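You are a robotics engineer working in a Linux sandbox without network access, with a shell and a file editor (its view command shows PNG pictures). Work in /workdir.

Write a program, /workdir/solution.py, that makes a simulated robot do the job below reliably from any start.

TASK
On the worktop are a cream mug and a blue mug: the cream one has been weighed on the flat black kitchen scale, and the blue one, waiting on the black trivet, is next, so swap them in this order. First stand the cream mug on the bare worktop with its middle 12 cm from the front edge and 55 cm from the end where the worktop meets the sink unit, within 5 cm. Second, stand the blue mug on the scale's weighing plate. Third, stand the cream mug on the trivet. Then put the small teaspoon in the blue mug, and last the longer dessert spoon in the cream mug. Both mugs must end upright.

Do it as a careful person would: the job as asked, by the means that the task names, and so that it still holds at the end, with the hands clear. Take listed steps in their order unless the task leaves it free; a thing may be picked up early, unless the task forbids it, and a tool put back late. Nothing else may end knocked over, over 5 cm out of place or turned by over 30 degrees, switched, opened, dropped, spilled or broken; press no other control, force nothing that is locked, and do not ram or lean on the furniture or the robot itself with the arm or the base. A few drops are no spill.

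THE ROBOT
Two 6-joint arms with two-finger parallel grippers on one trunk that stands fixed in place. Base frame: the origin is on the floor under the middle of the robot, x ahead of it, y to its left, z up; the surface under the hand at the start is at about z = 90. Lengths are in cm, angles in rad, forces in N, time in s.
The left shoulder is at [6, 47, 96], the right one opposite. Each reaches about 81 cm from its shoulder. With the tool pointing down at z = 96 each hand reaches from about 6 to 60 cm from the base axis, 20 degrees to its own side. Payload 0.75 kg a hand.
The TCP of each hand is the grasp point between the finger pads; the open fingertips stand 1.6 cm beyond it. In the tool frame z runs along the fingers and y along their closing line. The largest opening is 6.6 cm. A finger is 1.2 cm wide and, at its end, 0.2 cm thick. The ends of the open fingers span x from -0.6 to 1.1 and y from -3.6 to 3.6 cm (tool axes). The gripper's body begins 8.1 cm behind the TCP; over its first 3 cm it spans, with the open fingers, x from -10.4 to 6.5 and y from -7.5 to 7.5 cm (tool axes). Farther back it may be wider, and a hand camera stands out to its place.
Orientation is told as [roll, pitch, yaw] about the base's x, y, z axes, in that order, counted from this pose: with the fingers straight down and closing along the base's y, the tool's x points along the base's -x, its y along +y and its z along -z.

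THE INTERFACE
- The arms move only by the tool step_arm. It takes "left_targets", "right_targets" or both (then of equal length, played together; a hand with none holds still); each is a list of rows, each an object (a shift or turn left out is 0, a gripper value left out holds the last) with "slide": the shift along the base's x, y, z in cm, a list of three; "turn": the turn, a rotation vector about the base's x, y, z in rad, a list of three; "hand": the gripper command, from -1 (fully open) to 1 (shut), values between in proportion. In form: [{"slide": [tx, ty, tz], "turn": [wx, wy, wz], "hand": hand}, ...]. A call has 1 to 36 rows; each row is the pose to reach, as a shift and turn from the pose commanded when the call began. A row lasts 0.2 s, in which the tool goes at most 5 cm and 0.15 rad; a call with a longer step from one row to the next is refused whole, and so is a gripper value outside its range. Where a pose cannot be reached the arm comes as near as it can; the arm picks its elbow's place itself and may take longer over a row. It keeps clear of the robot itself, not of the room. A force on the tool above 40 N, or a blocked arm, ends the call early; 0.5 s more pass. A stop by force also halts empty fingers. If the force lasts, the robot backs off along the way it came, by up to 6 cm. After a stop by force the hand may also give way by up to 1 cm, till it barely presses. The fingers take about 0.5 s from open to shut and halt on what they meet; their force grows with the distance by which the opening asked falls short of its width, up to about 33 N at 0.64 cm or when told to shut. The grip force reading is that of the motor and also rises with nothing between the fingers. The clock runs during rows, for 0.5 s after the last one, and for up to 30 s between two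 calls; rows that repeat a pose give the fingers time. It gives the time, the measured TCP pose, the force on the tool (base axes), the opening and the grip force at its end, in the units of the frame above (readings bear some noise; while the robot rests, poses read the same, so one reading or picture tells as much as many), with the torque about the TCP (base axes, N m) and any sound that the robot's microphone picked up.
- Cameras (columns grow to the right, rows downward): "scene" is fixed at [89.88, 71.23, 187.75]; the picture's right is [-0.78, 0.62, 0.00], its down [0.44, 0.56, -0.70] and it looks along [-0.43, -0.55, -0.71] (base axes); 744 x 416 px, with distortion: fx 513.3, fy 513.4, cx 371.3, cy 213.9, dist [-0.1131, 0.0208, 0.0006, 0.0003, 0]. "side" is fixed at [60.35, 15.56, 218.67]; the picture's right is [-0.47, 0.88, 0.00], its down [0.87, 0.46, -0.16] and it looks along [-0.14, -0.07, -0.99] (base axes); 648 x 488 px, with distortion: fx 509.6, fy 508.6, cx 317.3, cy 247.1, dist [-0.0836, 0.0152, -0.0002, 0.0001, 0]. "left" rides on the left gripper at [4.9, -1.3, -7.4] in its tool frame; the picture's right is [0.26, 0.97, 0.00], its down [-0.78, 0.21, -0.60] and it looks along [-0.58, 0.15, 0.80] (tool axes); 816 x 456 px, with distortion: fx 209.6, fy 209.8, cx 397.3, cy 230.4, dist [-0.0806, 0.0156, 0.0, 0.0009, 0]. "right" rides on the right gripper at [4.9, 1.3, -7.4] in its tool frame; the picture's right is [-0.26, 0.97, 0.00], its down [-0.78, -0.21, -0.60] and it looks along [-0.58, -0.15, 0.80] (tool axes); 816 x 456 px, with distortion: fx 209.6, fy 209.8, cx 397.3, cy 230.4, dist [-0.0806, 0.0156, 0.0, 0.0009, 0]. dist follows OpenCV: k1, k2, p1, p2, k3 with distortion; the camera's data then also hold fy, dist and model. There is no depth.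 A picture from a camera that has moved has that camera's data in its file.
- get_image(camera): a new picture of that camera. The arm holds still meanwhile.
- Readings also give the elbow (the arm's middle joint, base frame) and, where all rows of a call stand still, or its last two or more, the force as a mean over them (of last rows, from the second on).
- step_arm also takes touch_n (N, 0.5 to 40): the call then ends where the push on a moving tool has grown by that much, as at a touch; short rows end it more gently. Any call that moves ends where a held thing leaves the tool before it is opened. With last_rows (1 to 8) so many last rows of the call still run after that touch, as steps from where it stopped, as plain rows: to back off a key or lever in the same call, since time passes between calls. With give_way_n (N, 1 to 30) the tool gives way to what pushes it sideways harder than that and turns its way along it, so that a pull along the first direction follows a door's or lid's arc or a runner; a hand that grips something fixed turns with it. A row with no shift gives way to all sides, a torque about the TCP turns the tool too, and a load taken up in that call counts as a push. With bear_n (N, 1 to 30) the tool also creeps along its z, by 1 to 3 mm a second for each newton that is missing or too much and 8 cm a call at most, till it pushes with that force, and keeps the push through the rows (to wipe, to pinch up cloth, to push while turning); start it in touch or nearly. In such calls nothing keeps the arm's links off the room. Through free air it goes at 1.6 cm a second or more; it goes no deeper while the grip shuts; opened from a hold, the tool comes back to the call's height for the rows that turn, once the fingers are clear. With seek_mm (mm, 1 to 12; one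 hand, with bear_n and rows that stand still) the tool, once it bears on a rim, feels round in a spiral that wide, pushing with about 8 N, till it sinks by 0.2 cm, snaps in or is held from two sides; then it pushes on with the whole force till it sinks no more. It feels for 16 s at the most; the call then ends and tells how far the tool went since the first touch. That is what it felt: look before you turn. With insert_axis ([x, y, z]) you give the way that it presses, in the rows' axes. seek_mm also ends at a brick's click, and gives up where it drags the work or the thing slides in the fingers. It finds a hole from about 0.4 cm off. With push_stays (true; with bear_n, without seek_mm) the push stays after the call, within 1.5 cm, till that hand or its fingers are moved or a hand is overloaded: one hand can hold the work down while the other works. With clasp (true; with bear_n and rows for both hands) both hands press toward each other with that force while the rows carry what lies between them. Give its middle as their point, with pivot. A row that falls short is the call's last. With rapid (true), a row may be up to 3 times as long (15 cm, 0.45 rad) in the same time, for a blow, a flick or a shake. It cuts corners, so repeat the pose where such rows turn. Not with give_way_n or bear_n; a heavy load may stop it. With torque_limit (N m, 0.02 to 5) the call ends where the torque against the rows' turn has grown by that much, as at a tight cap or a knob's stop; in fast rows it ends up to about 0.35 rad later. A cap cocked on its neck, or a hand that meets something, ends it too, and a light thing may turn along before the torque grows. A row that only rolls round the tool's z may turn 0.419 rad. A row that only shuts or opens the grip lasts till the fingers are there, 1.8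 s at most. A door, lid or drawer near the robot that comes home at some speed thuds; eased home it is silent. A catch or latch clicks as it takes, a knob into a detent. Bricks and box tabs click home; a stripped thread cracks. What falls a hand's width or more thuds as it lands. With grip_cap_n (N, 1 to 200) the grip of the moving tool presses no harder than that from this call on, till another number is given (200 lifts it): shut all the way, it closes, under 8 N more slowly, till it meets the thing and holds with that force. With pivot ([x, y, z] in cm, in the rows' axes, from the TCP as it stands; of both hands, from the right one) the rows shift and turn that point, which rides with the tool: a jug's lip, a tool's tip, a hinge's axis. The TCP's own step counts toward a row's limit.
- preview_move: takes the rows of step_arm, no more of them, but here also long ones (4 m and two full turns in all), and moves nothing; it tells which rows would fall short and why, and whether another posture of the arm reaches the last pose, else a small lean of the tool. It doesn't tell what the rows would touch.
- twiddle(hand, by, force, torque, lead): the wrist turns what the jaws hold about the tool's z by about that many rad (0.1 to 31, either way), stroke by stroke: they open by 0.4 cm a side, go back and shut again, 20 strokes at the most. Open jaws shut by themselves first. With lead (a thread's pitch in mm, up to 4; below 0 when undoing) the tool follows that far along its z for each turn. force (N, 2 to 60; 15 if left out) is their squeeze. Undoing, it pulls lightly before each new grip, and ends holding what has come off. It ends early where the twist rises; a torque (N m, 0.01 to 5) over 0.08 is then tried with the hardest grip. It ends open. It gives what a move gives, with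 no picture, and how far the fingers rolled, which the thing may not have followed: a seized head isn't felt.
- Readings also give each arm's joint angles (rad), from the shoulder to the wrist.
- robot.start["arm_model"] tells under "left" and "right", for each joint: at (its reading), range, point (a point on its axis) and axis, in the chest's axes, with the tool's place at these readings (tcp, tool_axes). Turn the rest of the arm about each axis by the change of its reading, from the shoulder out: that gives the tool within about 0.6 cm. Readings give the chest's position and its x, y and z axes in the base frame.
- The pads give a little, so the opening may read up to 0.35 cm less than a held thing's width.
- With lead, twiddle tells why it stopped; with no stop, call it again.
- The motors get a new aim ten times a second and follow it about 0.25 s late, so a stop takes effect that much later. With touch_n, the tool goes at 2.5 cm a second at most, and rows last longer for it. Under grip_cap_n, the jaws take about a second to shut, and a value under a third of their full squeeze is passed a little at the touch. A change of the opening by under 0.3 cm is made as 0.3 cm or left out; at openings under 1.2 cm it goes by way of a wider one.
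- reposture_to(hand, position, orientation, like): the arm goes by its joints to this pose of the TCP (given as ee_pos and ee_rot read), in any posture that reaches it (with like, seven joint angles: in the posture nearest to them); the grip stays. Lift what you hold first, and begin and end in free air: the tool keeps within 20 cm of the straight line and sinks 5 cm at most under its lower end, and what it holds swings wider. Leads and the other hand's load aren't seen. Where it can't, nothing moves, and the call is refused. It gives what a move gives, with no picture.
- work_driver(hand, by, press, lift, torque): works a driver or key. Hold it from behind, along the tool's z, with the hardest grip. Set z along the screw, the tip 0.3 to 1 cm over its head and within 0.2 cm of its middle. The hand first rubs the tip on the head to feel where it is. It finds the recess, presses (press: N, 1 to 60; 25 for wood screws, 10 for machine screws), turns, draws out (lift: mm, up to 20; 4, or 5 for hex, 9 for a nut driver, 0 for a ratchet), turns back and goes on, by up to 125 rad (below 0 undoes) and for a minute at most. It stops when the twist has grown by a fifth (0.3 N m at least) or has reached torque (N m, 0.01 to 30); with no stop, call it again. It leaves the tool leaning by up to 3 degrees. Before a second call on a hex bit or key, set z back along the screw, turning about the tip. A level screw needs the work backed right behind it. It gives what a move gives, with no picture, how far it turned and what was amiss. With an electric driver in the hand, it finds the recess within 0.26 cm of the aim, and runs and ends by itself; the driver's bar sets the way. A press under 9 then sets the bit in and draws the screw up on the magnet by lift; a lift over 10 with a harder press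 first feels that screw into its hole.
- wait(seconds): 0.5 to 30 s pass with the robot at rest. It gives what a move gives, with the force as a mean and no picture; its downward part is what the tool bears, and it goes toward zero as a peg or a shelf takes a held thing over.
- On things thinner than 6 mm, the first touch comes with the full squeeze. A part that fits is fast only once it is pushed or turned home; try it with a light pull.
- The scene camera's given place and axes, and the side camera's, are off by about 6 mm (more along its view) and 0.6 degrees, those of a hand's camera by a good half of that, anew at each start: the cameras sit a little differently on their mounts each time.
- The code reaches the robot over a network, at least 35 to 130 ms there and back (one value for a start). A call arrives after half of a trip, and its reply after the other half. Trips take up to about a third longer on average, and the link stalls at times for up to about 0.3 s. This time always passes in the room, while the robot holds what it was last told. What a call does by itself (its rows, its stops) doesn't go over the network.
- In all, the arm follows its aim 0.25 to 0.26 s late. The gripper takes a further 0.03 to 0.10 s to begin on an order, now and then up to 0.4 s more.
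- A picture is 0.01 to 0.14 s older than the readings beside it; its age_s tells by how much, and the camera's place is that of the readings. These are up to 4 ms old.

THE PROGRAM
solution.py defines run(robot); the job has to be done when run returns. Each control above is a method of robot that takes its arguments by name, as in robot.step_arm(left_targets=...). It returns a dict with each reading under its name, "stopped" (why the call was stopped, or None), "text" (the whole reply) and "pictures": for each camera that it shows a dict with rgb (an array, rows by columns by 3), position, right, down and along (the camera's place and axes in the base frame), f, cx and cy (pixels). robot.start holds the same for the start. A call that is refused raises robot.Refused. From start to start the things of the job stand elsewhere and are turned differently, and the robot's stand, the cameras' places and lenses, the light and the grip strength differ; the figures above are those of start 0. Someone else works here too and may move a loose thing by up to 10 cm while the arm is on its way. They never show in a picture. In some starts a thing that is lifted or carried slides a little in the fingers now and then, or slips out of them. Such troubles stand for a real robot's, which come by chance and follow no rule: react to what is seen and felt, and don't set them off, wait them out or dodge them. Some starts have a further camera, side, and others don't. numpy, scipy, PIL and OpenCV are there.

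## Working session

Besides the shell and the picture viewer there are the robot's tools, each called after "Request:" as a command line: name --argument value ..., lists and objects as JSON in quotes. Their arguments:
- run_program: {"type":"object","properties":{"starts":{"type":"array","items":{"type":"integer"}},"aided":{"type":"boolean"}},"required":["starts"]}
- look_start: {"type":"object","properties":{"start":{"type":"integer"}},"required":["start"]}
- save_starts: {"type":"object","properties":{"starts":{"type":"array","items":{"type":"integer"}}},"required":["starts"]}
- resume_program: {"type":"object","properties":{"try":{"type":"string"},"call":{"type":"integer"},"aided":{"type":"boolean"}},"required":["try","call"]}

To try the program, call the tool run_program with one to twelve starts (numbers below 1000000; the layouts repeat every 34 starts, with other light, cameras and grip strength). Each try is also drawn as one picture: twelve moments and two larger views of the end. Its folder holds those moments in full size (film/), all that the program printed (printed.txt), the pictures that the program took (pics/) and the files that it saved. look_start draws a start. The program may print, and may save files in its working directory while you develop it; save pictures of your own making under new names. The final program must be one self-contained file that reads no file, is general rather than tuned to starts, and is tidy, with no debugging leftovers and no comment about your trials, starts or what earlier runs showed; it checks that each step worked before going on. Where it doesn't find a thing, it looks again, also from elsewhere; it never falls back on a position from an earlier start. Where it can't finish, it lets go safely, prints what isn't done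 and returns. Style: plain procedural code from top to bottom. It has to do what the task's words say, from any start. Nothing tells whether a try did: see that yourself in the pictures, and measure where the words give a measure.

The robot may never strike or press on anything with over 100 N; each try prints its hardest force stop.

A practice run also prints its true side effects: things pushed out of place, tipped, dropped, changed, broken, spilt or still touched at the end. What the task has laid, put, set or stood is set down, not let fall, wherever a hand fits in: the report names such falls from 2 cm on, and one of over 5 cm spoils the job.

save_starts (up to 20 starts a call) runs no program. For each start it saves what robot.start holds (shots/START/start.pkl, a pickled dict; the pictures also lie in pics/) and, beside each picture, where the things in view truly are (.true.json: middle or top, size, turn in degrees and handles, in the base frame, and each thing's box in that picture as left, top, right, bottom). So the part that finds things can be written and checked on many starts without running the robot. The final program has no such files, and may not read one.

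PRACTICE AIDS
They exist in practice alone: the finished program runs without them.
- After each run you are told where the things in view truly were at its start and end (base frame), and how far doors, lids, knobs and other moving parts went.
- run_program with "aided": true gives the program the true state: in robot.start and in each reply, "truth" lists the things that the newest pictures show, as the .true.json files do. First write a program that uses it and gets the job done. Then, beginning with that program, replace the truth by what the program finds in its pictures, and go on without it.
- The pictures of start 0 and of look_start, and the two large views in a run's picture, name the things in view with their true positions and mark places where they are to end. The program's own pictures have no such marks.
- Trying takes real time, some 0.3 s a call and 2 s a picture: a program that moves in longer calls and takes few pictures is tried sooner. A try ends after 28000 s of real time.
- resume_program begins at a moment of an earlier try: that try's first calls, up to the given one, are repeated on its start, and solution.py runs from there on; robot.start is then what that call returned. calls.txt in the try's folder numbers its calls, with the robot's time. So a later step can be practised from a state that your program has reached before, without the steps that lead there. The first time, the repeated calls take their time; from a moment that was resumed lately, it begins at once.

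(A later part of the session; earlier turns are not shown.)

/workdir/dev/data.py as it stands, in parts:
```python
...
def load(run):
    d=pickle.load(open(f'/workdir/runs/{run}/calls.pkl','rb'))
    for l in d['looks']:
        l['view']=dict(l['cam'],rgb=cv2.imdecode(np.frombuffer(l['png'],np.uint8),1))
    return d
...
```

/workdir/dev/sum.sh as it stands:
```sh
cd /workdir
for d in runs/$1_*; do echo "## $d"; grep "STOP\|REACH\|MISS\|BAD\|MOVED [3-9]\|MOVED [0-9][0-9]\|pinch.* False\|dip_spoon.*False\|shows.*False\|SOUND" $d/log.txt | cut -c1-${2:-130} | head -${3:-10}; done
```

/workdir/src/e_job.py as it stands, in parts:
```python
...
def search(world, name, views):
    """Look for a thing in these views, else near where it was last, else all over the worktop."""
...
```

View /workdir/v/a.png

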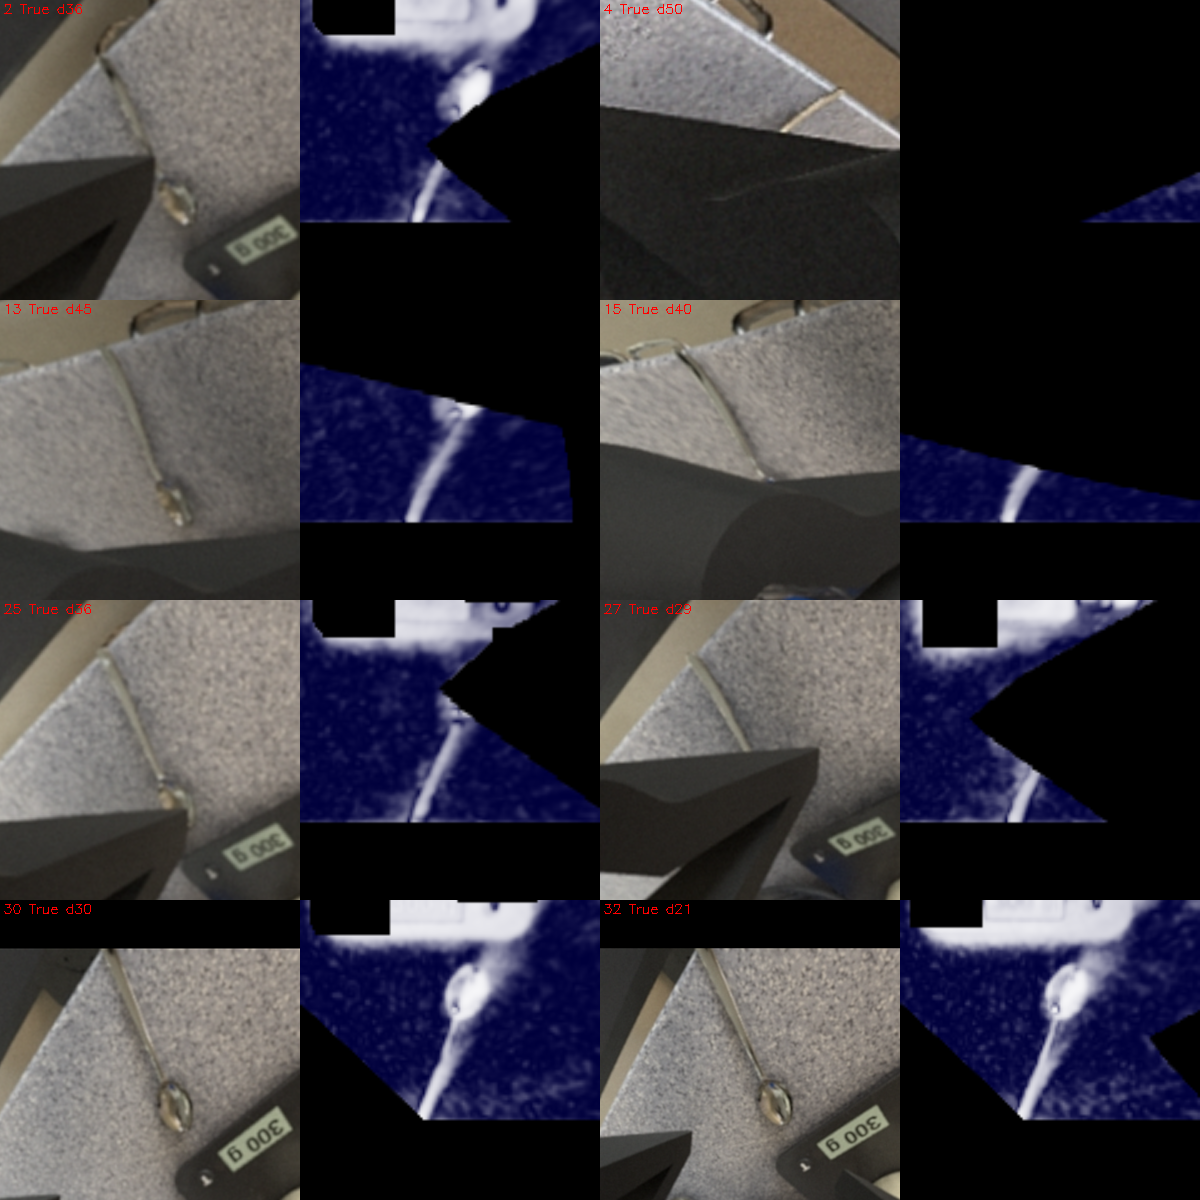

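```bash
cd /workdir/dev && cat > park.py <<'E'
import glob,re,sys,pickle,numpy as np
out=[]
for d in sorted(sum((glob.glob(f'/workdir/runs/{r}_*') for r in sys.argv[1:]),[])):
    L=open(d+'/log.txt').read().split('\n')
    w=[l for l in L if l.startswith(' loc worktop True')][0]; edge,end=map(float,re.findall(r'\(([-\d.]+), ([-\d.]+)\)',w)[0])
    i=[k for k,l in enumerate(L) if l.startswith('== stand_mug blue')][0]
    call=int([re.search(r'#(\d+)',l)[1] for l in L[:i] if ' loc #' in l][-1])
    C=pickle.load(open(d+'/calls.pkl','rb'))['calls']
    T=[c[2]['truth'] for c in C[:call+1] if c[2].get('truth')][-1]
    m=min((t for t in T if t['name']=='mug'),key=lambda t:t['centre'][2]); a=np.radians(m['yaw'])
    c=np.array(m['centre']); g=np.array([edge+12,end-55]); ax=c[:2]-1.85*np.array([np.cos(a),np.sin(a)])
    out.append((np.hypot(*(c[:2]-g)),np.hypot(*(ax-g)),c[2],m['tilt']))
o=np.array(out); np.set_printoptions(precision=1,suppress=True,linewidth=200); print(len(o)); print(np.sort(o[:,0])); print(np.sort(o[:,1])); print(o[:,2].min(),o[:,2].max(),o[:,3].max())
E
python park.py 030 031 032
```

```text
36
[0.9 1.2 1.3 1.3 1.5 1.6 1.7 1.7 1.8 1.9 1.9 2.  2.  2.1 2.1 2.1 2.1 2.4 2.4 2.4 2.6 2.7 2.7 2.8 3.  3.1 3.2 3.2 3.2 3.3 3.3 3.3 3.4 3.4 3.5 3.5]
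[0.3 0.4 0.4 0.4 0.5 0.5 0.5 0.9 2.  2.  2.  2.1 2.2 2.2 2.2 2.3 2.3 2.3 2.4 2.4 2.4 2.5 2.5 2.5 2.5 2.6 2.6 2.7 2.7 2.7 2.7 2.8 2.8 2.9 2.9 2.9]
94.7 94.7 0.0
```

Request:
run_program --starts '[198,199,300,301,302,303,304,305,306,307,308,309]' --aided true

```text
start 198: the program ran to its end; ended at 363 s after 214 calls; force stops 0; side effects: none; picture: runs/033_start198/film.png
truly, at the start (base frame, cm): mug middle [49.8, -1.0, 96.5], turned -90.0 degrees; clear worktop end top [55.0, 14.0, 90.0], turned -90.0 degrees; mug middle [50.0, -19.0, 96.5], turned -90.0 degrees; kitchen scale pan top [49.8, 0.8, 91.8], turned -90.0 degrees; trivet top [50.0, -17.2, 91.8], turned -90.0 degrees; teaspoon middle [31.7, 23.2, 90.7], turned -123.0 degrees; spoon middle [28.6, -34.2, 90.9], turned 77.0 degrees; kitchen scale tare button middle [39.4, -4.7, 91.9], slid to -0.0 (shut 0.0, open 0.2); trivet middle [50.0, -17.2, 90.9], turned -90.0 degrees; kitchen scale middle [48.0, 0.8, 90.9], turned -90.0 degrees
truly, at the end (base frame, cm): mug middle [49.7, -18.6, 96.5], turned -115.0 degrees; clear worktop end top [55.0, 14.0, 90.0], turned -90.0 degrees; mug middle [50.6, -0.3, 96.5], turned -73.0 degrees; kitchen scale pan top [49.8, 0.8, 91.8], turned -90.0 degrees; trivet top [50.0, -17.2, 91.8], turned -90.0 degrees; teaspoon middle [51.6, -0.5, 99.0], turned 133.0 degrees; spoon middle [52.4, -15.2, 100.1], turned -141.0 degrees; trivet middle [50.0, -17.2, 90.9], turned -90.0 degrees; new carbon filter middle [63.0, -65.0, 90.3], its own corners [[45.1, -39.0, 90.4], [45.2, -91.2, 90.4], [80.9, -91.2, 90.4], [81.0, -38.9, 90.4]], 100% lying open; new grease filter middle [63.0, -65.0, 90.1], its own corners [[45.1, -39.0, 90.1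], [45.2, -91.2, 90.1], [80.9, -91.2, 90.1], [80.9, -38.9, 90.1]], 100% lying open
truly, parts that move: kitchen scale tare button slides from 0 (shut) to 2 (open) mm: -0 at the start, -0 to -0 on the way, -0 at the end

start 199: the program ran to its end; ended at 293 s after 177 calls; force stops 0; side effects: none; picture: runs/033_start199/film.png
truly, at the start (base frame, cm): mug middle [49.8, 4.2, 96.5], turned -90.0 degrees; clear worktop end top [55.0, 24.0, 90.0], turned -90.0 degrees; mug middle [50.0, -13.8, 96.5], turned -90.0 degrees; kitchen scale pan top [49.8, 6.0, 91.8], turned -90.0 degrees; trivet top [50.0, -12.0, 91.8], turned -90.0 degrees; teaspoon middle [39.6, 22.7, 90.7], turned -2.0 degrees; spoon middle [27.6, -27.9, 90.9], turned -131.0 degrees; kitchen scale tare button middle [39.4, 0.5, 91.9], slid to -0.0 (shut 0.0, open 0.2); trivet middle [50.0, -12.0, 90.9], turned -90.0 degrees; kitchen scale middle [48.0, 6.0, 90.9], turned -90.0 degrees
truly, at the end (base frame, cm): mug middle [50.1, -12.9, 96.5], turned -104.0 degrees; clear worktop end top [55.0, 24.0, 90.0], turned -90.0 degrees; mug middle [50.2, 4.3, 96.5], turned -73.0 degrees; kitchen scale pan top [49.8, 6.0, 91.8], turned -90.0 degrees; trivet top [50.0, -12.0, 91.8], turned -90.0 degrees; teaspoon middle [51.2, 4.1, 99.0], turned 142.0 degrees; spoon middle [52.7, -9.5, 100.1], turned -142.0 degrees; new carbon filter middle [63.0, -55.0, 90.3], its own corners [[45.1, -29.0, 90.4], [45.2, -81.2, 90.4], [80.9, -81.2, 90.4], [81.0, -28.9, 90.4]], 100% lying open; new grease filter middle [63.0, -55.0, 90.1], its own corners [[45.1, -29.0, 90.1], [45.2, -81.2, 90.1], [80.9, -81.2, 90.1], [80.9, -28.9, 90.1]], 100% lying open; top drawer unit drawer middle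 [45.7, -57.7, 77.8], slid to 0.0 (shut 0.0, open 47.5)
truly, parts that move: kitchen scale tare button slides from 0 (shut) to 2 (open) mm: -0 at the start, -0 to -0 on the way, -0 at the end; top drawer unit drawer slides from 0 (shut) to 475 (open) mm: 0 at the start, 0 to 0 on the way, 0 at the end

start 300: the program ran to its end; ended at 255 s after 156 calls; force stops 0; side effects: none; picture: runs/033_start300/film.png
truly, at the start (base frame, cm): mug middle [49.8, -1.0, 96.5], turned -90.0 degrees; clear worktop end top [55.0, 14.0, 90.0], turned -90.0 degrees; mug middle [50.0, -19.0, 96.5], turned -90.0 degrees; kitchen scale pan top [49.8, 0.8, 91.8], turned -90.0 degrees; trivet top [50.0, -17.2, 91.8], turned -90.0 degrees; teaspoon middle [31.7, 23.2, 90.7], turned -123.0 degrees; spoon middle [28.6, -34.2, 90.9], turned 77.0 degrees; kitchen scale tare button middle [39.4, -4.7, 91.9], slid to -0.0 (shut 0.0, open 0.2); trivet middle [50.0, -17.2, 90.9], turned -90.0 degrees; kitchen scale middle [48.0, 0.8, 90.9], turned -90.0 degrees
truly, at the end (base frame, cm): mug middle [49.6, -18.0, 96.5], turned -130.0 degrees; clear worktop end top [55.0, 14.0, 90.0], turned -90.0 degrees; mug middle [50.9, -0.2, 96.5], turned -74.0 degrees; kitchen scale pan top [49.8, 0.8, 91.8], turned -90.0 degrees; trivet top [50.0, -17.2, 91.8], turned -90.0 degrees; teaspoon middle [51.9, -0.2, 99.0], turned 129.0 degrees; spoon middle [52.8, -14.8, 100.1], turned -142.0 degrees; trivet middle [50.0, -17.2, 90.9], turned -90.0 degrees; new carbon filter middle [63.0, -65.0, 90.3], its own corners [[45.1, -39.0, 90.4], [45.2, -91.2, 90.4], [80.9, -91.2, 90.4], [81.0, -38.9, 90.4]], 100% lying open; new grease filter middle [63.0, -65.0, 90.1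], its own corners [[45.1, -39.0, 90.1], [45.2, -91.2, 90.1], [80.9, -91.2, 90.1], [80.9, -38.9, 90.1]], 100% lying open
truly, parts that move: kitchen scale tare button slides from 0 (shut) to 2 (open) mm: -0 at the start, -0 to -0 on the way, -0 at the end

start 301: the program ran to its end; ended at 256 s after 159 calls; force stops 0; side effects: none; picture: runs/033_start301/film.png
truly, at the start (base frame, cm): mug middle [49.8, 4.2, 96.5], turned -90.0 degrees; clear worktop end top [55.0, 24.0, 90.0], turned -90.0 degrees; mug middle [50.0, -13.8, 96.5], turned -90.0 degrees; kitchen scale pan top [49.8, 6.0, 91.8], turned -90.0 degrees; trivet top [50.0, -12.0, 91.8], turned -90.0 degrees; teaspoon middle [39.6, 22.7, 90.7], turned -2.0 degrees; spoon middle [27.6, -27.9, 90.9], turned -131.0 degrees; trivet middle [50.0, -12.0, 90.9], turned -90.0 degrees; kitchen scale tare button middle [39.4, 0.5, 91.9], slid to -0.0 (shut 0.0, open 0.2); kitchen scale middle [48.0, 6.0, 90.9], turned -90.0 degrees
truly, at the end (base frame, cm): mug middle [50.2, -12.7, 96.5], turned -113.0 degrees; clear worktop end top [55.0, 24.0, 90.0], turned -90.0 degrees; mug middle [49.2, 2.9, 96.5], turned -78.0 degrees; kitchen scale pan top [49.8, 6.0, 91.8], turned -90.0 degrees; trivet top [50.0, -12.0, 91.8], turned -90.0 degrees; teaspoon middle [50.5, 2.8, 99.0], turned 135.0 degrees; spoon middle [53.0, -9.4, 100.0], turned -142.0 degrees; new carbon filter middle [63.0, -55.0, 90.3], its own corners [[45.1, -29.0, 90.4], [45.2, -81.2, 90.4], [80.9, -81.2, 90.4], [81.0, -28.9, 90.4]], 100% lying open; new grease filter middle [63.0, -55.0, 90.1], its own corners [[45.1, -29.0, 90.1], [45.2, -81.2, 90.1], [80.9, -81.2, 90.1], [80.9, -28.9, 90.1]], 100%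 lying open
truly, parts that move: kitchen scale tare button slides from 0 (shut) to 2 (open) mm: -0 at the start, -0 to -0 on the way, -0 at the end; top drawer unit drawer slides from 0 (shut) to 475 (open) mm: 0 at the start, 0 to 0 on the way, 0 at the end

start 302: the program ran to its end; ended at 259 s after 153 calls; force stops 0; side effects: none; picture: runs/033_start302/film.png
truly, at the start (base frame, cm): mug middle [54.8, -5.8, 96.5], turned -90.0 degrees; clear worktop end top [60.0, 9.0, 90.0], turned -90.0 degrees; mug middle [55.0, -23.8, 96.5], turned -90.0 degrees; kitchen scale pan top [54.8, -4.0, 91.8], turned -90.0 degrees; trivet top [55.0, -22.0, 91.8], turned -90.0 degrees; teaspoon middle [33.4, 4.0, 90.7], turned 178.0 degrees; spoon middle [32.2, -34.2, 90.9], turned 72.0 degrees; kitchen scale tare button middle [44.4, -9.5, 91.9], slid to -0.0 (shut 0.0, open 0.2); trivet middle [55.0, -22.0, 90.9], turned -90.0 degrees; kitchen scale middle [53.0, -4.0, 90.9], turned -90.0 degrees
truly, at the end (base frame, cm): mug middle [55.4, -23.4, 96.5], turned -94.0 degrees; clear worktop end top [60.0, 9.0, 90.0], turned -90.0 degrees; mug middle [55.6, -5.3, 96.5], turned -75.0 degrees; kitchen scale pan top [54.8, -4.0, 91.8], turned -90.0 degrees; trivet top [55.0, -22.0, 91.8], turned -90.0 degrees; teaspoon middle [56.9, -5.3, 99.0], turned 130.0 degrees; spoon middle [58.0, -20.6, 100.0], turned -154.0 degrees; trivet middle [55.0, -22.0, 90.9], turned -90.0 degrees
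truly, parts that move: kitchen scale tare button slides from 0 (shut) to 2 (open) mm: -0 at the start, -0 to -0 on the way, -0 at the end

start 303: the program ran to its end; ended at 309 s after 192 calls; force stops 0; side effects: none; picture: runs/033_start303/film.png
truly, at the start (base frame, cm): mug middle [49.8, -4.8, 96.5], turned -90.0 degrees; clear worktop end top [55.0, 14.0, 90.0], turned -90.0 degrees; mug middle [50.0, -22.8, 96.5], turned -90.0 degrees; kitchen scale pan top [49.8, -3.0, 91.8], turned -90.0 degrees; trivet top [50.0, -21.0, 91.8], turned -90.0 degrees; teaspoon middle [26.5, 11.5, 90.7], turned 110.0 degrees; spoon middle [27.6, -23.6, 90.9], turned 89.0 degrees; kitchen scale tare button middle [39.4, -8.5, 91.9], slid to -0.0 (shut 0.0, open 0.2); trivet middle [50.0, -21.0, 90.9], turned -90.0 degrees; kitchen scale middle [48.0, -3.0, 90.9], turned -90.0 degrees
truly, at the end (base frame, cm): mug middle [51.3, -22.4, 96.5], turned -70.0 degrees; clear worktop end top [55.0, 14.0, 90.0], turned -90.0 degrees; mug middle [50.7, -4.2, 96.5], turned -74.0 degrees; kitchen scale pan top [49.8, -3.0, 91.8], turned -90.0 degrees; trivet top [50.0, -21.0, 91.8], turned -90.0 degrees; teaspoon middle [51.7, -4.4, 99.0], turned 130.0 degrees; spoon middle [52.8, -19.2, 100.0], turned -146.0 degrees; trivet middle [50.0, -21.0, 90.9], turned -90.0 degrees; new carbon filter middle [63.0, -65.0, 90.3], its own corners [[45.1, -39.0, 90.4], [45.2, -91.2, 90.4], [80.9, -91.2, 90.4], [81.0, -38.9, 90.4]], 100% lying open
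truly, parts that move: kitchen scale tare button slides from 0 (shut) to 2 (open) mm: -0 at the start, -0 to -0 on the way, -0 at the end

start 304: the program ran to its end; ended at 307 s after 185 calls; force stops 0; side effects: none; picture: runs/033_start304/film.png
truly, at the start (base frame, cm): mug middle [54.8, 8.8, 96.5], turned -90.0 degrees; clear worktop end top [60.0, 29.0, 90.0], turned -90.0 degrees; mug middle [55.0, -9.2, 96.5], turned -90.0 degrees; kitchen scale pan top [54.8, 10.6, 91.8], turned -90.0 degrees; trivet top [55.0, -7.4, 91.8], turned -90.0 degrees; teaspoon middle [37.6, 25.4, 90.7], turned -167.0 degrees; spoon middle [35.7, -29.4, 90.9], turned -106.0 degrees; top drawer unit drawer middle [50.7, -52.7, 77.8], slid to 0.0 (shut 0.0, open 47.5)
truly, at the end (base frame, cm): mug middle [54.7, -9.0, 96.5], turned -119.0 degrees; clear worktop end top [60.0, 29.0, 90.0], turned -90.0 degrees; mug middle [56.1, 9.1, 96.5], turned -44.0 degrees; kitchen scale pan top [54.8, 10.6, 91.8], turned -90.0 degrees; trivet top [55.0, -7.4, 91.8], turned -90.0 degrees; teaspoon middle [56.5, 8.7, 99.0], turned 138.0 degrees; spoon middle [57.7, -5.8, 100.0], turned -141.0 degrees; top drawer unit drawer middle [50.7, -52.7, 77.8], slid to 0.0 (shut 0.0, open 47.5); new carbon filter middle [68.0, -50.0, 90.3], its own corners [[50.1, -24.0, 90.4], [50.2, -76.2, 90.4], [85.9, -76.2, 90.4], [86.0, -23.9, 90.4]], 100% lying open
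truly, parts that move: top drawer unit drawer slides from 0 (shut) to 475 (open) mm: 0 at the start, 0 to 0 on the way, 0 at the end; kitchen scale tare button slides from 0 (shut) to 2 (open) mm: -0 at the start, -0 to -0 on the way, -0 at the end

start 305: the program ran to its end; ended at 357 s after 210 calls; force stops 0; side effects: none; picture: runs/033_start305/film.png
truly, at the start (base frame, cm): mug middle [49.8, -7.5, 96.5], turned -90.0 degrees; clear worktop end top [55.0, 9.0, 90.0], turned -90.0 degrees; mug middle [50.0, -25.5, 96.5], turned -90.0 degrees; kitchen scale pan top [49.8, -5.7, 91.8], turned -90.0 degrees; trivet top [50.0, -23.7, 91.8], turned -90.0 degrees; teaspoon middle [29.3, 13.0, 90.7], turned -35.0 degrees; spoon middle [25.4, -43.5, 90.9], turned -92.0 degrees; kitchen scale tare button middle [39.4, -11.2, 91.9], slid to -0.0 (shut 0.0, open 0.2); trivet middle [50.0, -23.7, 90.9], turned -90.0 degrees; kitchen scale middle [48.0, -5.7, 90.9], turned -90.0 degrees
truly, at the end (base frame, cm): mug middle [50.8, -25.0, 96.5], turned -82.0 degrees; clear worktop end top [55.0, 9.0, 90.0], turned -90.0 degrees; mug middle [51.3, -7.0, 96.5], turned -71.0 degrees; kitchen scale pan top [49.8, -5.7, 91.8], turned -90.0 degrees; trivet top [50.0, -23.7, 91.8], turned -90.0 degrees; teaspoon middle [52.6, -7.3, 99.2], turned 129.0 degrees; spoon middle [52.9, -21.9, 100.1], turned -143.0 degrees; trivet middle [50.0, -23.7, 90.9], turned -90.0 degrees; kitchen scale tare button middle [39.4, -11.2, 91.9], slid to -0.0 (shut 0.0, open 0.2)
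truly, parts that move: kitchen scale tare button slides from 0 (shut) to 2 (open) mm: -0 at the start, -0 to -0 on the way, -0 at the end; top drawer unit drawer slides from 0 (shut) to 475 (open) mm: 0 at the start, 0 to 0 on the way, 0 at the end

start 306: the program ran to its end; ended at 244 s after 152 calls; force stops 0; side effects: none; picture: runs/033_start306/film.png
truly, at the start (base frame, cm): mug middle [49.8, 9.3, 96.5], turned -90.0 degrees; clear worktop end top [55.0, 24.0, 90.0], turned -90.0 degrees; mug middle [50.0, -8.7, 96.5], turned -90.0 degrees; trivet top [50.0, -6.9, 91.8], turned -90.0 degrees; teaspoon middle [28.8, 25.0, 90.7], turned 156.0 degrees; spoon middle [29.9, -18.7, 90.9], turned 174.0 degrees; kitchen scale tare button middle [39.4, 5.6, 91.9], slid to -0.0 (shut 0.0, open 0.2); kitchen scale middle [48.0, 11.1, 90.9], turned -90.0 degrees; new carbon filter middle [63.0, -55.0, 90.3], its own corners [[45.1, -29.0, 90.4], [45.2, -81.2, 90.4], [80.9, -81.2, 90.4], [81.0, -28.9, 90.4]], 100% lying open; top drawer unit drawer middle [45.7, -57.7, 77.8], slid to 0.0 (shut 0.0, open 47.5); new grease filter middle [63.0, -55.0, 90.1], its own corners [[45.1, -29.0, 90.1], [45.2, -81.2, 90.1], [80.9, -81.2, 90.1], [80.9, -28.9, 90.1]], 100% lying open; trivet middle [50.0, -6.9, 90.9], turned -90.0 degrees
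truly, at the end (base frame, cm): mug middle [49.5, -8.2, 96.5], turned -124.0 degrees; clear worktop end top [55.0, 24.0, 90.0], turned -90.0 degrees; mug middle [51.2, 8.9, 96.5], turned -79.0 degrees; kitchen scale pan top [49.8, 11.1, 91.8], turned -90.0 degrees; trivet top [50.0, -6.9, 91.8], turned -90.0 degrees; teaspoon middle [52.7, 9.0, 99.0], turned 141.0 degrees; spoon middle [53.3, -4.4, 101.0], turned -141.0 degrees; new carbon filter middle [63.0, -55.0, 90.3], its own corners [[45.1, -29.0, 90.4], [45.2, -81.2, 90.4], [80.9, -81.2, 90.4], [81.0, -28.9, 90.4]], 100% lying open; new grease filter middle [63.0, -55.0, 90.1], its own corners [[45.1, -29.0, 90.1], [45.2, -81.2, 90.1], [80.9, -81.2, 90.1], [80.9, -28.9, 90.1]], 100% lying open; top drawer unit drawer middle [45.7, -57.7, 77.8], slid to 0.0 (shut 0.0, open 47.5)
truly, parts that move: kitchen scale tare button slides from 0 (shut) to 2 (open) mm: -0 at the start, -0 to -0 on the way, -0 at the end; top drawer unit drawer slides from 0 (shut) to 475 (open) mm: 0 at the start, 0 to 0 on the way, 0 at the end; left pan cupboard door turns from 0 (shut) to 94 (open) degrees: 0 at the start, 0 to 0 on the way, 0 at the end; right pan cupboard door turns from 0 (shut) to 94 (open) degrees: 0 at the start, 0 to 0 on the way, 0 at the end

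start 307: the program ran to its end; ended at 282 s after 168 calls; force stops 0; side effects: none; picture: runs/033_start307/film.png
truly, at the start (base frame, cm): mug middle [49.8, 5.3, 96.5], turned -90.0 degrees; clear worktop end top [55.0, 24.0, 90.0], turned -90.0 degrees; mug middle [50.0, -12.7, 96.5], turned -90.0 degrees; kitchen scale pan top [49.8, 7.1, 91.8], turned -90.0 degrees; trivet top [50.0, -10.9, 91.8], turned -90.0 degrees; teaspoon middle [27.0, 21.6, 90.7], turned 73.0 degrees; spoon middle [28.1, -17.9, 90.9], turned -111.0 degrees; new carbon filter middle [63.0, -55.0, 90.3], its own corners [[45.1, -29.0, 90.4], [45.2, -81.2, 90.4], [80.9, -81.2, 90.4], [81.0, -28.9, 90.4]], 100% lying open; top drawer unit drawer middle [45.7, -57.7, 77.8], slid to 0.0 (shut 0.0, open 47.5); new grease filter middle [63.0, -55.0, 90.1], its own corners [[45.1, -29.0, 90.1], [45.2, -81.2, 90.1], [80.9, -81.2, 90.1], [80.9, -28.9, 90.1]], 100% lying open
truly, at the end (base frame, cm): mug middle [49.6, -12.6, 96.5], turned -125.0 degrees; clear worktop end top [55.0, 24.0, 90.0], turned -90.0 degrees; mug middle [49.7, 4.8, 96.5], turned -71.0 degrees; kitchen scale pan top [49.8, 7.1, 91.8], turned -90.0 degrees; trivet top [50.0, -10.9, 91.8], turned -90.0 degrees; teaspoon middle [50.8, 4.7, 99.0], turned 139.0 degrees; spoon middle [52.9, -9.7, 100.1], turned -140.0 degrees; new carbon filter middle [63.0, -55.0, 90.3], its own corners [[45.1, -29.0, 90.4], [45.2, -81.2, 90.4], [80.9, -81.2, 90.4], [81.0, -28.9, 90.4]], 100% lying open; new grease filter middle [63.0, -55.0, 90.1], its own corners [[45.1, -29.0, 90.1], [45.2, -81.2, 90.1], [80.9, -81.2, 90.1], [80.9, -28.9, 90.1]], 100% lying open; top drawer unit drawer middle [45.7,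 -57.7, 77.8], slid to 0.0 (shut 0.0, open 47.5)
truly, parts that move: top drawer unit drawer slides from 0 (shut) to 475 (open) mm: 0 at the start, 0 to 0 on the way, 0 at the end; kitchen scale tare button slides from 0 (shut) to 2 (open) mm: -0 at the start, -0 to -0 on the way, -0 at the end; right pan cupboard door turns from 0 (shut) to 94 (open) degrees: 0 at the start, 0 to 0 on the way, 0 at the end

start 308: the program ran to its end; ended at 250 s after 153 calls; force stops 0; side effects: none; picture: runs/033_start308/film.png
truly, at the start (base frame, cm): mug middle [54.8, -1.6, 96.5], turned -90.0 degrees; clear worktop end top [60.0, 4.0, 90.0], turned -90.0 degrees; mug middle [55.0, -19.6, 96.5], turned -90.0 degrees; kitchen scale pan top [54.8, 0.2, 91.8], turned -90.0 degrees; trivet top [55.0, -17.8, 91.8], turned -90.0 degrees; teaspoon middle [31.9, 21.0, 90.7], turned 132.0 degrees; spoon middle [34.3, -38.4, 90.9], turned 27.0 degrees; kitchen scale tare button middle [44.4, -5.3, 91.9], slid to -0.0 (shut 0.0, open 0.2); trivet middle [55.0, -17.8, 90.9], turned -90.0 degrees; kitchen scale middle [53.0, 0.2, 90.9], turned -90.0 degrees
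truly, at the end (base frame, cm): mug middle [55.6, -19.5, 96.5], turned -91.0 degrees; clear worktop end top [60.0, 4.0, 90.0], turned -90.0 degrees; mug middle [54.3, -2.6, 96.5], turned -78.0 degrees; kitchen scale pan top [54.8, 0.2, 91.8], turned -90.0 degrees; trivet top [55.0, -17.8, 91.8], turned -90.0 degrees; teaspoon middle [55.9, -2.4, 99.1], turned 133.0 degrees; spoon middle [57.9, -16.4, 100.1], turned -146.0 degrees; trivet middle [55.0, -17.8, 90.9], turned -90.0 degrees
truly, parts that move: kitchen scale tare button slides from 0 (shut) to 2 (open) mm: -0 at the start, -0 to -0 on the way, -0 at the end; left pan cupboard door turns from 0 (shut) to 94 (open) degrees: 0 at the start, 0 to 0 on the way, 0 at the end

start 309: the program ran to its end; ended at 251 s after 156 calls; force stops 0; side effects: none; picture: runs/033_start309/film.png
truly, at the start (base frame, cm): mug middle [54.8, 2.6, 96.5], turned -90.0 degrees; clear worktop end top [60.0, 9.0, 90.0], turned -90.0 degrees; mug middle [55.0, -15.4, 96.5], turned -90.0 degrees; kitchen scale pan top [54.8, 4.4, 91.8], turned -90.0 degrees; trivet top [55.0, -13.6, 91.8], turned -90.0 degrees; teaspoon middle [39.3, 21.4, 90.7], turned -87.0 degrees; spoon middle [35.5, -28.5, 90.9], turned -134.0 degrees; kitchen scale tare button middle [44.4, -1.1, 91.9], slid to -0.0 (shut 0.0, open 0.2); trivet middle [55.0, -13.6, 90.9], turned -90.0 degrees; kitchen scale middle [53.0, 4.4, 90.9], turned -90.0 degrees
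truly, at the end (base frame, cm): mug middle [55.7, -13.8, 96.5], turned -106.0 degrees; clear worktop end top [60.0, 9.0, 90.0], turned -90.0 degrees; mug middle [53.7, 1.2, 96.5], turned -80.0 degrees; kitchen scale pan top [54.8, 4.4, 91.8], turned -90.0 degrees; trivet top [55.0, -13.6, 91.8], turned -90.0 degrees; teaspoon middle [55.3, 1.2, 99.1], turned 132.0 degrees; spoon middle [58.4, -10.6, 100.1], turned -151.0 degrees
truly, parts that move: kitchen scale tare button slides from 0 (shut) to 2 (open) mm: -0 at the start, -0 to -0 on the way, -0 at the end
```

```bash
cd /workdir; sh dev/sum.sh 033 130 5; for r in 033_start306 031_start186 033_start307; do echo "#### $r"; awk '/== put_spoon dess/,/== stand_mug/' runs/$r/log.txt | grep -v "view \|ease" | cut -c1-170 | grep -A30 "pinch_handle.*True" | grep "T \|move r" | head -19; done
```

```text
## runs/033_start198
   STOP 120 stopped in row 3 (left hand): the held thing left the tool; the commanded pose is now the measured one
 -> dip_spoon left blue mug False cpu 30
   STOP 172 stopped in row 3 (right hand): the held thing left the tool; the commanded pose is now the measured one
 -> dip_spoon right cream mug False cpu 40
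## runs/033_start199
 -> pinch_handle left teaspoon False cpu 27
 loc #110 teaspoon ok ll [ 1.3   0.58 14.49] at [40.5 21.6 90. ] 173 MOVED 6.3 err [0.2 0.2 0.4] -2 0.4s
## runs/033_start300
## runs/033_start301
## runs/033_start302
## runs/033_start303
   STOP 150 stopped in row 3 (right hand): the held thing left the tool; the commanded pose is now the measured one
 -> dip_spoon right cream mug False cpu 35
## runs/033_start304
## runs/033_start305
   STOP 99 stopped in row 3 (left hand): the held thing left the tool; the commanded pose is now the measured one
 -> dip_spoon left blue mug False cpu 28
   STOP 117 stopped in row 6 (left hand): the held thing left the tool; the commanded pose is now the measured one
 -> dip_spoon left blue mug False cpu 31
   STOP 168 stopped in row 3 (right hand): the held thing left the tool; the commanded pose is now the measured one
## runs/033_start306
## runs/033_start307
 loc #61 blue mug MISS ff [ 0.83  0.15 -0.  ] best [48.95  7.13 91.8 ] 0.1s
## runs/033_start308
## runs/033_start309
#### 033_start306
      T 129 spoon (30.0, -18.6, 93.9) 173.0 1
  move r #129 x1 t=203.1 [ 31.9 -18.9  94.6] err [0.09 0.11 0.02] [-0.   0.1  0.1] lag [  2. -40. -12.  -2.   4.   3.] w 0.79 F [-0.5, -1.5, -9.8]
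      T 130 spoon (30.3, -18.7, 104.4) 173.0 1
  move r #130 x1 t=205.3 [ 32.4 -18.9 105. ] err [-0.03 -0.06  0.03] [ 0.3 -0.2  0.2] lag [ -1. -32. -21.  -2.  10.   1.] w 0.79 F [-2.7, -1.6, -9.7]
      T 132 spoon (45.0, -11.5, 114.2) -139.0 69
  move r #132 x1 t=215.1 [ 44.9 -11.4 116.7] err [-0.12  0.07 -0.23] [-0.4  0.3 -0.3] lag [ -2.  -6.  -0.   2. -10.  -6.] w 0.79 F [1.5, 3.0, 6.9]
      T 133 spoon (51.4, -5.6, 114.8) -143.0 82
  move r #133 x1 t=216.9 [ 50.8  -6.  116.7] err [-0.08  0.24  0.35] [ 0.3  0.  -0.2] lag [ -4.  -7. -12.  -4. -16.   0.] w 0.79 F [-12.5, -10.3, -3.1]
      T 137 spoon (51.4, -5.8, 114.7) -138.0 82
  move r #137 x1 t=218.8 [ 50.8  -6.  116.7] err [-0.02  0.13  0.09] [-0.3 -0.5 -0.2] lag [ -3. -45.   4. -23. -13.  24.] w 0.79 F [14.3, 13.9, 3.0]
      T 138 spoon (51.5, -5.8, 102.4) -142.0 82
  move r #138 x1 t=222.2 [ 50.8  -6.  104.7] err [ 0.03  0.   -0.16] [ 0.   0.2 -0.3] lag [ -2.  -9.   3. -12. -13.   9.] w 0.79 F [3.5, 2.0, 6.9]
      T 140 spoon (53.3, -4.4, 101.0) -141.0 66
  move r #141 x1 t=228.2 [ 43.5 -12.6 109.1] err [-0.08 -0.17 -0.15] [-0.4  0.6 -0.1] lag [ -0. -32.  -0.  -4.  -6.   4.] w 6.6 F [9.7, 9.3, -3.3]
  move r #143 x1 t=233.6 [ 43.3 -12.8 114. ] err [ 0.04 -0.07 -0.05] [-0.   0.2 -0.2] lag [ -0. -33. -15. -22.  -5.  21.] w 6.6 F [-0.2, -0.8, -10.6]
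  move r #144 x1 t=236.6 [ 39.8 -16.1 114. ] err [ 0.01  0.03 -0.03] [0.  0.  0.2] lag [ -2.  -7. -13.  -1.  -3.   1.] w 6.6 F [-11.7, -9.2, -11.0]
  move r #146 x1 t=241.1 [ 31. -47. 116.] err [ 0.21 -0.07 -0.08] [-0.1 -0.4 -0.3] lag [ -2. -23.  -1.   1.   7.  -1.] w 6.6 F [12.4, 1.8, 8.7]
#### 031_start186
      T 149 spoon (33.2, -31.1, 93.8) -169.0 1
  move r #149 x1 t=229.0 [ 35.1 -30.6  94.6] err [ 0.01 -0.04 -0.06] [-0.2  0.4 -0.1] lag [  0. -36. -13.   1.  -2.   0.] w 0.8 F [-1.4, -0.8, -10.3]
      T 150 spoon (33.2, -31.2, 104.1) -169.0 0
  move r #150 x1 t=231.1 [ 35.1 -30.6 105. ] err [ 0.07 -0.01 -0.1 ] [-0.1  0.1 -0. ] lag [  0. -37. -15.   1.   0.   2.] w 0.8 F [-0.7, -0.3, -10.3]
      T 153 spoon (45.0, -12.4, 114.0) -137.0 68
  move r #153 x1 t=241.5 [ 44.9 -12.2 116.6] err [-0.17 -0.07 -0.37] [-1.   0.6 -0.4] lag [  1.  -5.  -0.  15. -21. -14.] w 0.8 F [-1.4, -1.7, 2.6]
      T 154 spoon (51.4, -6.6, 114.6) -138.0 82
  move r #154 x1 t=243.2 [ 50.9  -6.9 116.6] err [-0.23  0.03  0.26] [ 0.4  0.  -0.3] lag [ -1.   1. -25. -12. -12.  12.] w 0.8 F [-14.3, -12.6, -5.5]
      T 158 spoon (51.7, -6.6, 114.6) -137.0 82
  move r #158 x1 t=245.2 [ 50.9  -7.  116.6] err [0.07 0.14 0.2 ] [ 0.3 -0.2 -0.4] lag [ -2.  -4. -16. -19. -10.  19.] w 0.8 F [-13.8, -11.8, -6.1]
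      T 159 spoon (51.7, -6.6, 102.3) -136.0 82
  move r #159 x1 t=248.6 [ 50.9  -7.  104.6] err [ 0.12  0.03 -0.1 ] [-0.1  0.1 -0.4] lag [ -1.  -7.   4.  -5. -13.   6.] w 0.8 F [2.3, 2.6, 7.3]
      T 161 spoon (53.3, -5.0, 101.0) -136.0 66
  move r #162 x1 t=255.2 [ 43.6 -13.5 109. ] err [-0.01 -0.02  0.27] [ 0.1 -0.2  0. ] lag [  1. -37.   3.  14.  -2. -14.] w 6.6 F [11.6, 12.6, -2.2]
  move r #164 x1 t=260.6 [ 43.5 -13.5 114. ] err [ 0.04 -0.18  0.43] [ 0.1 -0.4 -0.5] lag [  1. -32. -19. -21.  -6.  21.] w 6.6 F [0.6, 0.2, -11.4]
  move r #165 x1 t=263.7 [ 39.8 -16.9 114. ] err [0.16 0.01 0.09] [ 0.1 -0.2 -0.2] lag [  1.  -6. -14.  -0.  -3.   3.] w 6.6 F [-12.5, -9.6, -12.8]
  move r #167 x1 t=268.0 [ 31. -47. 116.] err [ 0.23 -0.1  -0.1 ] [-0.1 -0.  -0.2] lag [  0. -28.   4.   1.   1.   3.] w 6.6 F [13.1, 0.9, 10.1]
#### 033_start307
      T 145 spoon (28.5, -17.8, 93.8) -111.0 1
  move r #145 x1 t=238.7 [ 28.5 -15.5  94.6] err [ 0.19  0.12 -0.03] [-0.2  0.2  0.3] lag [  0. -48.  -8.   0.  -0.   4.] w 0.82 F [0.1, 1.6, -9.7]
      T 146 spoon (32.0, -18.0, 104.3) -111.0 2
  move r #146 x1 t=240.9 [ 32.2 -15.5 105. ] err [ 0.03 -0.13 -0.06] [-0.1 -0.1  0.2] lag [ -3.  -5. -18.   2.   5.  -0.] w 0.8 F [-12.2, -12.0, -9.2]
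      T 148 spoon (44.8, -15.9, 114.6) -140.0 69
  move r #148 x1 t=250.7 [ 44.7 -15.4 116.6] err [-0.31 -0.19  0.41] [-0.  -0.3 -0.5] lag [ -3. -32.   1.  -1. -15.   4.] w 0.79 F [9.0, 10.4, 5.3]
      T 149 spoon (51.8, -10.4, 114.8) -141.0 82
  move r #149 x1 t=252.7 [ 50.9 -10.3 116.6] err [-0.08  0.03  0.42] [ 0.3 -0.2 -0.1] lag [ -3.  -2. -17.  11. -16.  -9.] w 0.79 F [-12.8, -9.3, -3.5]
      T 153 spoon (51.7, -10.7, 114.1) -138.0 82
  move r #153 x1 t=255.1 [ 50.9 -10.6 116.6] err [-0.04  0.01 -0.2 ] [-0.4 -0.  -0.3] lag [ -4. -43.  -1. -11. -15.  14.] w 0.79 F [14.8, 12.1, 2.4]
      T 154 spoon (51.8, -10.7, 102.4) -142.0 82
  move r #154 x1 t=258.3 [ 50.9 -10.6 104.6] err [-0.02  0.01  0.06] [0.4 0.2 0.3] lag [  0.  -2.  -0.  22. -14. -19.] w 0.79 F [1.1, 1.4, 7.0]
      T 156 spoon (52.9, -9.7, 100.1) -140.0 55
  move r #157 x1 t=265.1 [ 43.3 -16.9 109.1] err [-0.02 -0.11  0.03] [-0.1  0.  -0.6] lag [ -3. -31.  -1. -17.  -1.  18.] w 6.6 F [12.4, 7.0, -2.8]
  move r #159 x1 t=270.8 [ 43.1 -17.  114. ] err [-0.06 -0.09  0.15] [ 0.4  0.7 -0.5] lag [ -1. -27. -15. -26. -13.  25.] w 6.6 F [2.1, 1.7, -9.9]
  move r #160 x1 t=274.1 [ 39.4 -19.8 114. ] err [0.   0.2  0.13] [ 0.5 -0.6  0.4] lag [  1.   0. -18.  -2.   5.   1.] w 6.6 F [-9.0, -7.1, -8.5]
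  move r #162 x1 t=278.4 [ 31. -47. 116.] err [ 0.18 -0.04 -0.11] [-0.2  0.3  0.2] lag [ -6. -27.   0.   2.   1.  -0.] w 6.6 F [12.9, 1.0, 8.1]
```

View /workdir/runs/033_start306/film.png

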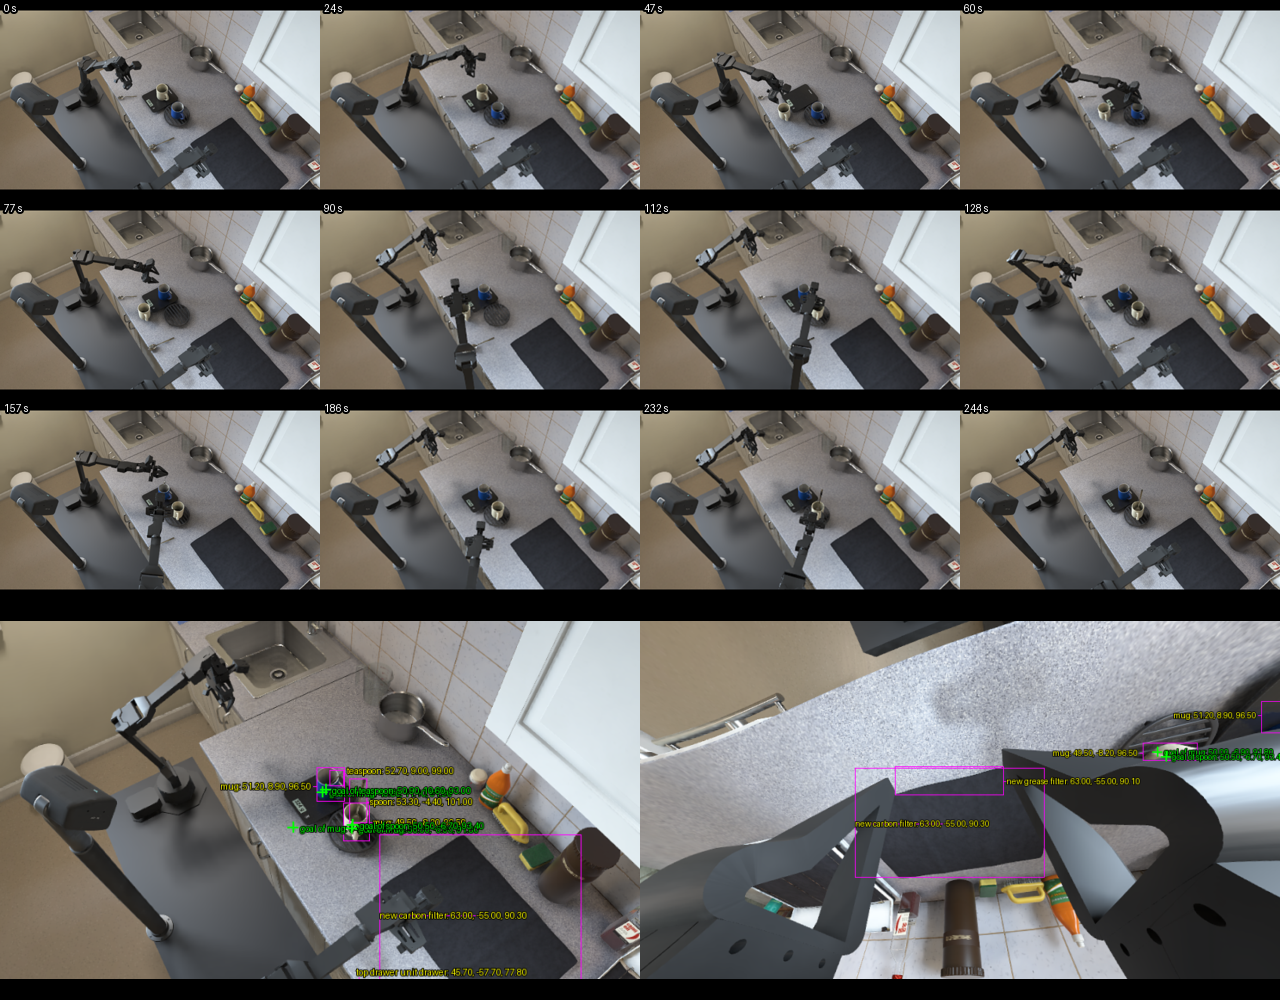

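```bash
cd /workdir && cat > dev/row3.py <<'E'
import glob,re,sys,numpy as np,collections
rows=[]
for f in sorted(glob.glob('/workdir/runs/02[2-9]*/log.txt')+glob.glob('/workdir/runs/03*/log.txt')):
    L=open(f).read().split('\n')
    for i,l in enumerate(L):
        if '-> pinch_handle' in l and 'True' in l:
            pre=L[max(i-10,0):i]; sh=[x for x in pre if x.startswith('  shut')][-1].split(); mv=[x for x in pre if x.startswith('  move')][-1]
            V=[np.array(re.findall(r'-?\d+\.\d*',x),float) for x in re.findall(r'\[[^\]]*\]',mv)]
            ea=[x for x in pre if x.startswith('  ease')][-1]; e=np.array(re.findall(r'-?\d+\.\d*',ea)[:3],float)
            lo=[x for x in L[:i] if ' loc #' in x][-1]; er=re.search(r'err \[([^\]]*)\]',lo); er=np.array(er[1].split(),float) if er else np.zeros(3)
            j=next(k for k in range(i,len(L)) if '-> dip_spoon' in L[k] or k==len(L)-1); seg=L[i:j]; s=[k for k,x in enumerate(seg) if 'left the tool' in x]
            n=sum('  move ' in x for x in seg[:s[0]]) if s else -1
            rows.append((f.split('/')[3].replace('start',''),l.split()[3][:3],n,re.search(r'row (\d+)',seg[s[0]])[1] if s else '',float(sh[1]),float(sh[2]),V[1][2],e[2],*er[:2]))
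bad={r[0] for r in rows if r[2]>=0}
for r in rows:
    if r[0] in bad: print(*r)
A=np.array([r[4:] for r in rows if r[0] not in bad]); print(len(A)); print(np.percentile(A,[5,50,95],axis=0).round(2))
E
python dev/row3.py
```

```text
022_226 tea 0 3 0.81 32.9 0.31 0.0 -0.2 0.4
022_226 tea -1  0.78 33.1 0.32 -0.0 0.0 0.2
022_226 des -1  0.76 33.0 0.34 0.0 -0.3 0.1
022_265 tea 3 21 0.81 33.3 0.35 0.0 0.1 0.1
022_265 tea -1  0.83 33.2 0.22 0.0 0.1 0.3
022_265 des -1  0.78 32.9 0.37 -0.0 0.2 0.0
022_299 tea -1  0.81 33.1 0.26 0.0 -0.1 0.4
022_299 des 1 7 0.78 32.8 0.16 0.0 -0.2 0.8
022_299 des -1  0.78 33.1 0.14 0.0 -0.1 0.9
024_265 tea -1  0.81 33.1 0.31 -0.0 0.1 0.1
024_265 des 3 20 0.81 32.8 0.41 0.0 0.2 0.0
024_265 des -1  0.81 33.1 0.31 0.0 0.1 0.1
025_145 tea -1  0.82 21.3 0.25 0.0 0.1 -0.2
025_145 des 1 7 0.79 22.3 0.28 0.05 0.1 -0.5
029_31 tea -1  0.8 28.7 0.18 -0.06 -0.0 -0.1
029_31 des 0 3 0.8 28.9 0.16 0.0 0.1 0.1
029_31 des 0 3 0.8 29.1 0.17 0.0 0.1 0.1
029_31 des -1  0.8 29.1 0.13 0.0 0.2 0.0
030_16 tea 6 13 0.8 32.9 0.28 0.0 -0.2 -0.2
030_16 des -1  0.82 32.5 0.19 -0.05 -0.1 0.1
030_168 tea -1  0.79 33.2 0.17 0.06 -0.2 0.1
030_168 des 1 5 0.79 33.0 0.24 0.0 -0.4 -0.0
030_168 des -1  0.76 33.2 0.2 0.0 -0.5 0.0
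030_173 tea -1  0.81 28.7 0.29 0.0 0.1 -0.2
030_173 des -1  0.81 28.9 0.26 0.0 0.2 -0.2
030_173 des 0 3 0.81 29.1 0.3 0.0 0.3 -0.3
030_173 des -1  0.81 29.1 0.25 0.0 0.3 -0.3
031_177 tea 0 3 0.82 27.4 0.15 0.1 0.2 0.1
031_177 tea -1  0.78 27.0 0.13 0.0 0.3 0.0
031_177 tea -1  0.78 27.1 0.11 0.0 0.0 0.2
031_177 des 1 8 0.82 27.0 0.12 -0.0 0.4 0.3
032_177 tea -1  0.82 27.0 0.1 0.1 0.3 0.1
032_177 des 1 6 0.82 26.6 0.03 0.0 0.4 0.3
032_177 des -1  0.78 27.0 0.13 0.0 0.5 0.1
032_191 tea -1  0.81 30.8 0.2 0.0 -0.2 -0.2
032_191 des 0 3 0.83 30.5 0.24 0.0 -0.1 -0.3
032_191 des -1  0.8 31.0 0.23 0.0 -0.1 -0.4
033_198 tea 0 3 0.81 25.0 0.3 0.0 -0.2 -0.2
033_198 tea -1  0.81 24.7 0.32 0.0 -0.2 -0.2
033_198 des 0 3 0.81 25.2 0.21 0.0 -0.2 0.0
033_198 des -1  0.78 25.4 0.19 0.05 -0.1 0.1
033_303 tea -1  0.8 32.8 0.26 0.0 -0.0 0.1
033_303 des 0 3 0.8 32.7 0.26 0.0 -0.1 0.2
033_303 des -1  0.8 32.8 0.37 -0.0 -0.0 0.3
033_305 tea 0 3 0.79 30.2 0.19 0.0 0.3 -0.1
033_305 tea 1 6 0.79 29.4 0.16 0.0 0.2 -0.1
033_305 tea -1  0.79 30.2 0.13 0.0 0.1 -0.2
033_305 des 0 3 0.76 30.0 0.11 -0.0 0.2 0.1
033_305 des -1  0.79 29.7 0.1 -0.0 0.2 0.2
183
[[ 0.78 21.81  0.09 -0.05 -0.4  -0.3 ]
 [ 0.81 32.6   0.24  0.   -0.1   0.1 ]
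 [ 0.83 33.4   0.34  0.05  0.3   0.4 ]]
```

```bash
cd /workdir && cat > dev/slips2.py <<'E'
import glob,re,sys
tot=0
for f in sorted(glob.glob('/workdir/runs/0[123]*/log.txt')):
    L=open(f).read().split('\n'); cur=None; k=None; tot+=1
    for i,l in enumerate(L):
        if l.startswith('=='): cur=l[3:]
        if 'pinch_rim' in l and 'True' in l: k=i
        if 'left the tool' in l and cur and 'stand_mug' in cur:
            T=[x.strip() for x in L[max(i-3,0):i+12] if re.search(r'T \d+ mug',x)]
            n=sum('  move ' in x for x in L[k:i]) if k else -1
            print(f.split('/')[3],cur[10:30],'move',n,re.search(r'row \d+',l)[0],T[-1:] )
print(tot)
E
python dev/slips2.py
```

```text
012_start33 cream mug None move 3 row 5 ['T 21 mug (31.2, -16.8, 93.1) -63.0 89']
013_start16 cream mug trivet move 1 row 1 ['T 93 mug (27.9, 8.2, 94.7) -96.0 0']
014_start32 blue mug scale move 0 row 6 ['T 70 mug (37.8, -4.9, 94.7) -58.0 0']
015_start111 blue mug scale move 0 row 3 ['T 45 mug (51.6, -8.5, 96.5) -80.0 0']
026_start145 blue mug scale move 1 row 6 ['T 44 mug (54.5, -7.7, 96.5) -93.0 0']
026_start153 blue mug scale move 1 row 9 ['T 43 mug (47.8, 4.2, 96.5) -84.0 0']
026_start153 cream mug trivet move 2 row 8 ['T 67 mug (37.9, -9.4, 93.8) -120.0 72']
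026_start156 cream mug trivet move 0 row 5 ['T 108 mug (36.9, 10.3, 93.6) -117.0 77']
031_start177 blue mug scale move 1 row 8 ['T 43 mug (56.0, -21.4, 96.5) -78.0 0']
031_start179 blue mug scale move 0 row 4 ['T 43 mug (52.0, -9.7, 96.5) -60.0 0']
171
```

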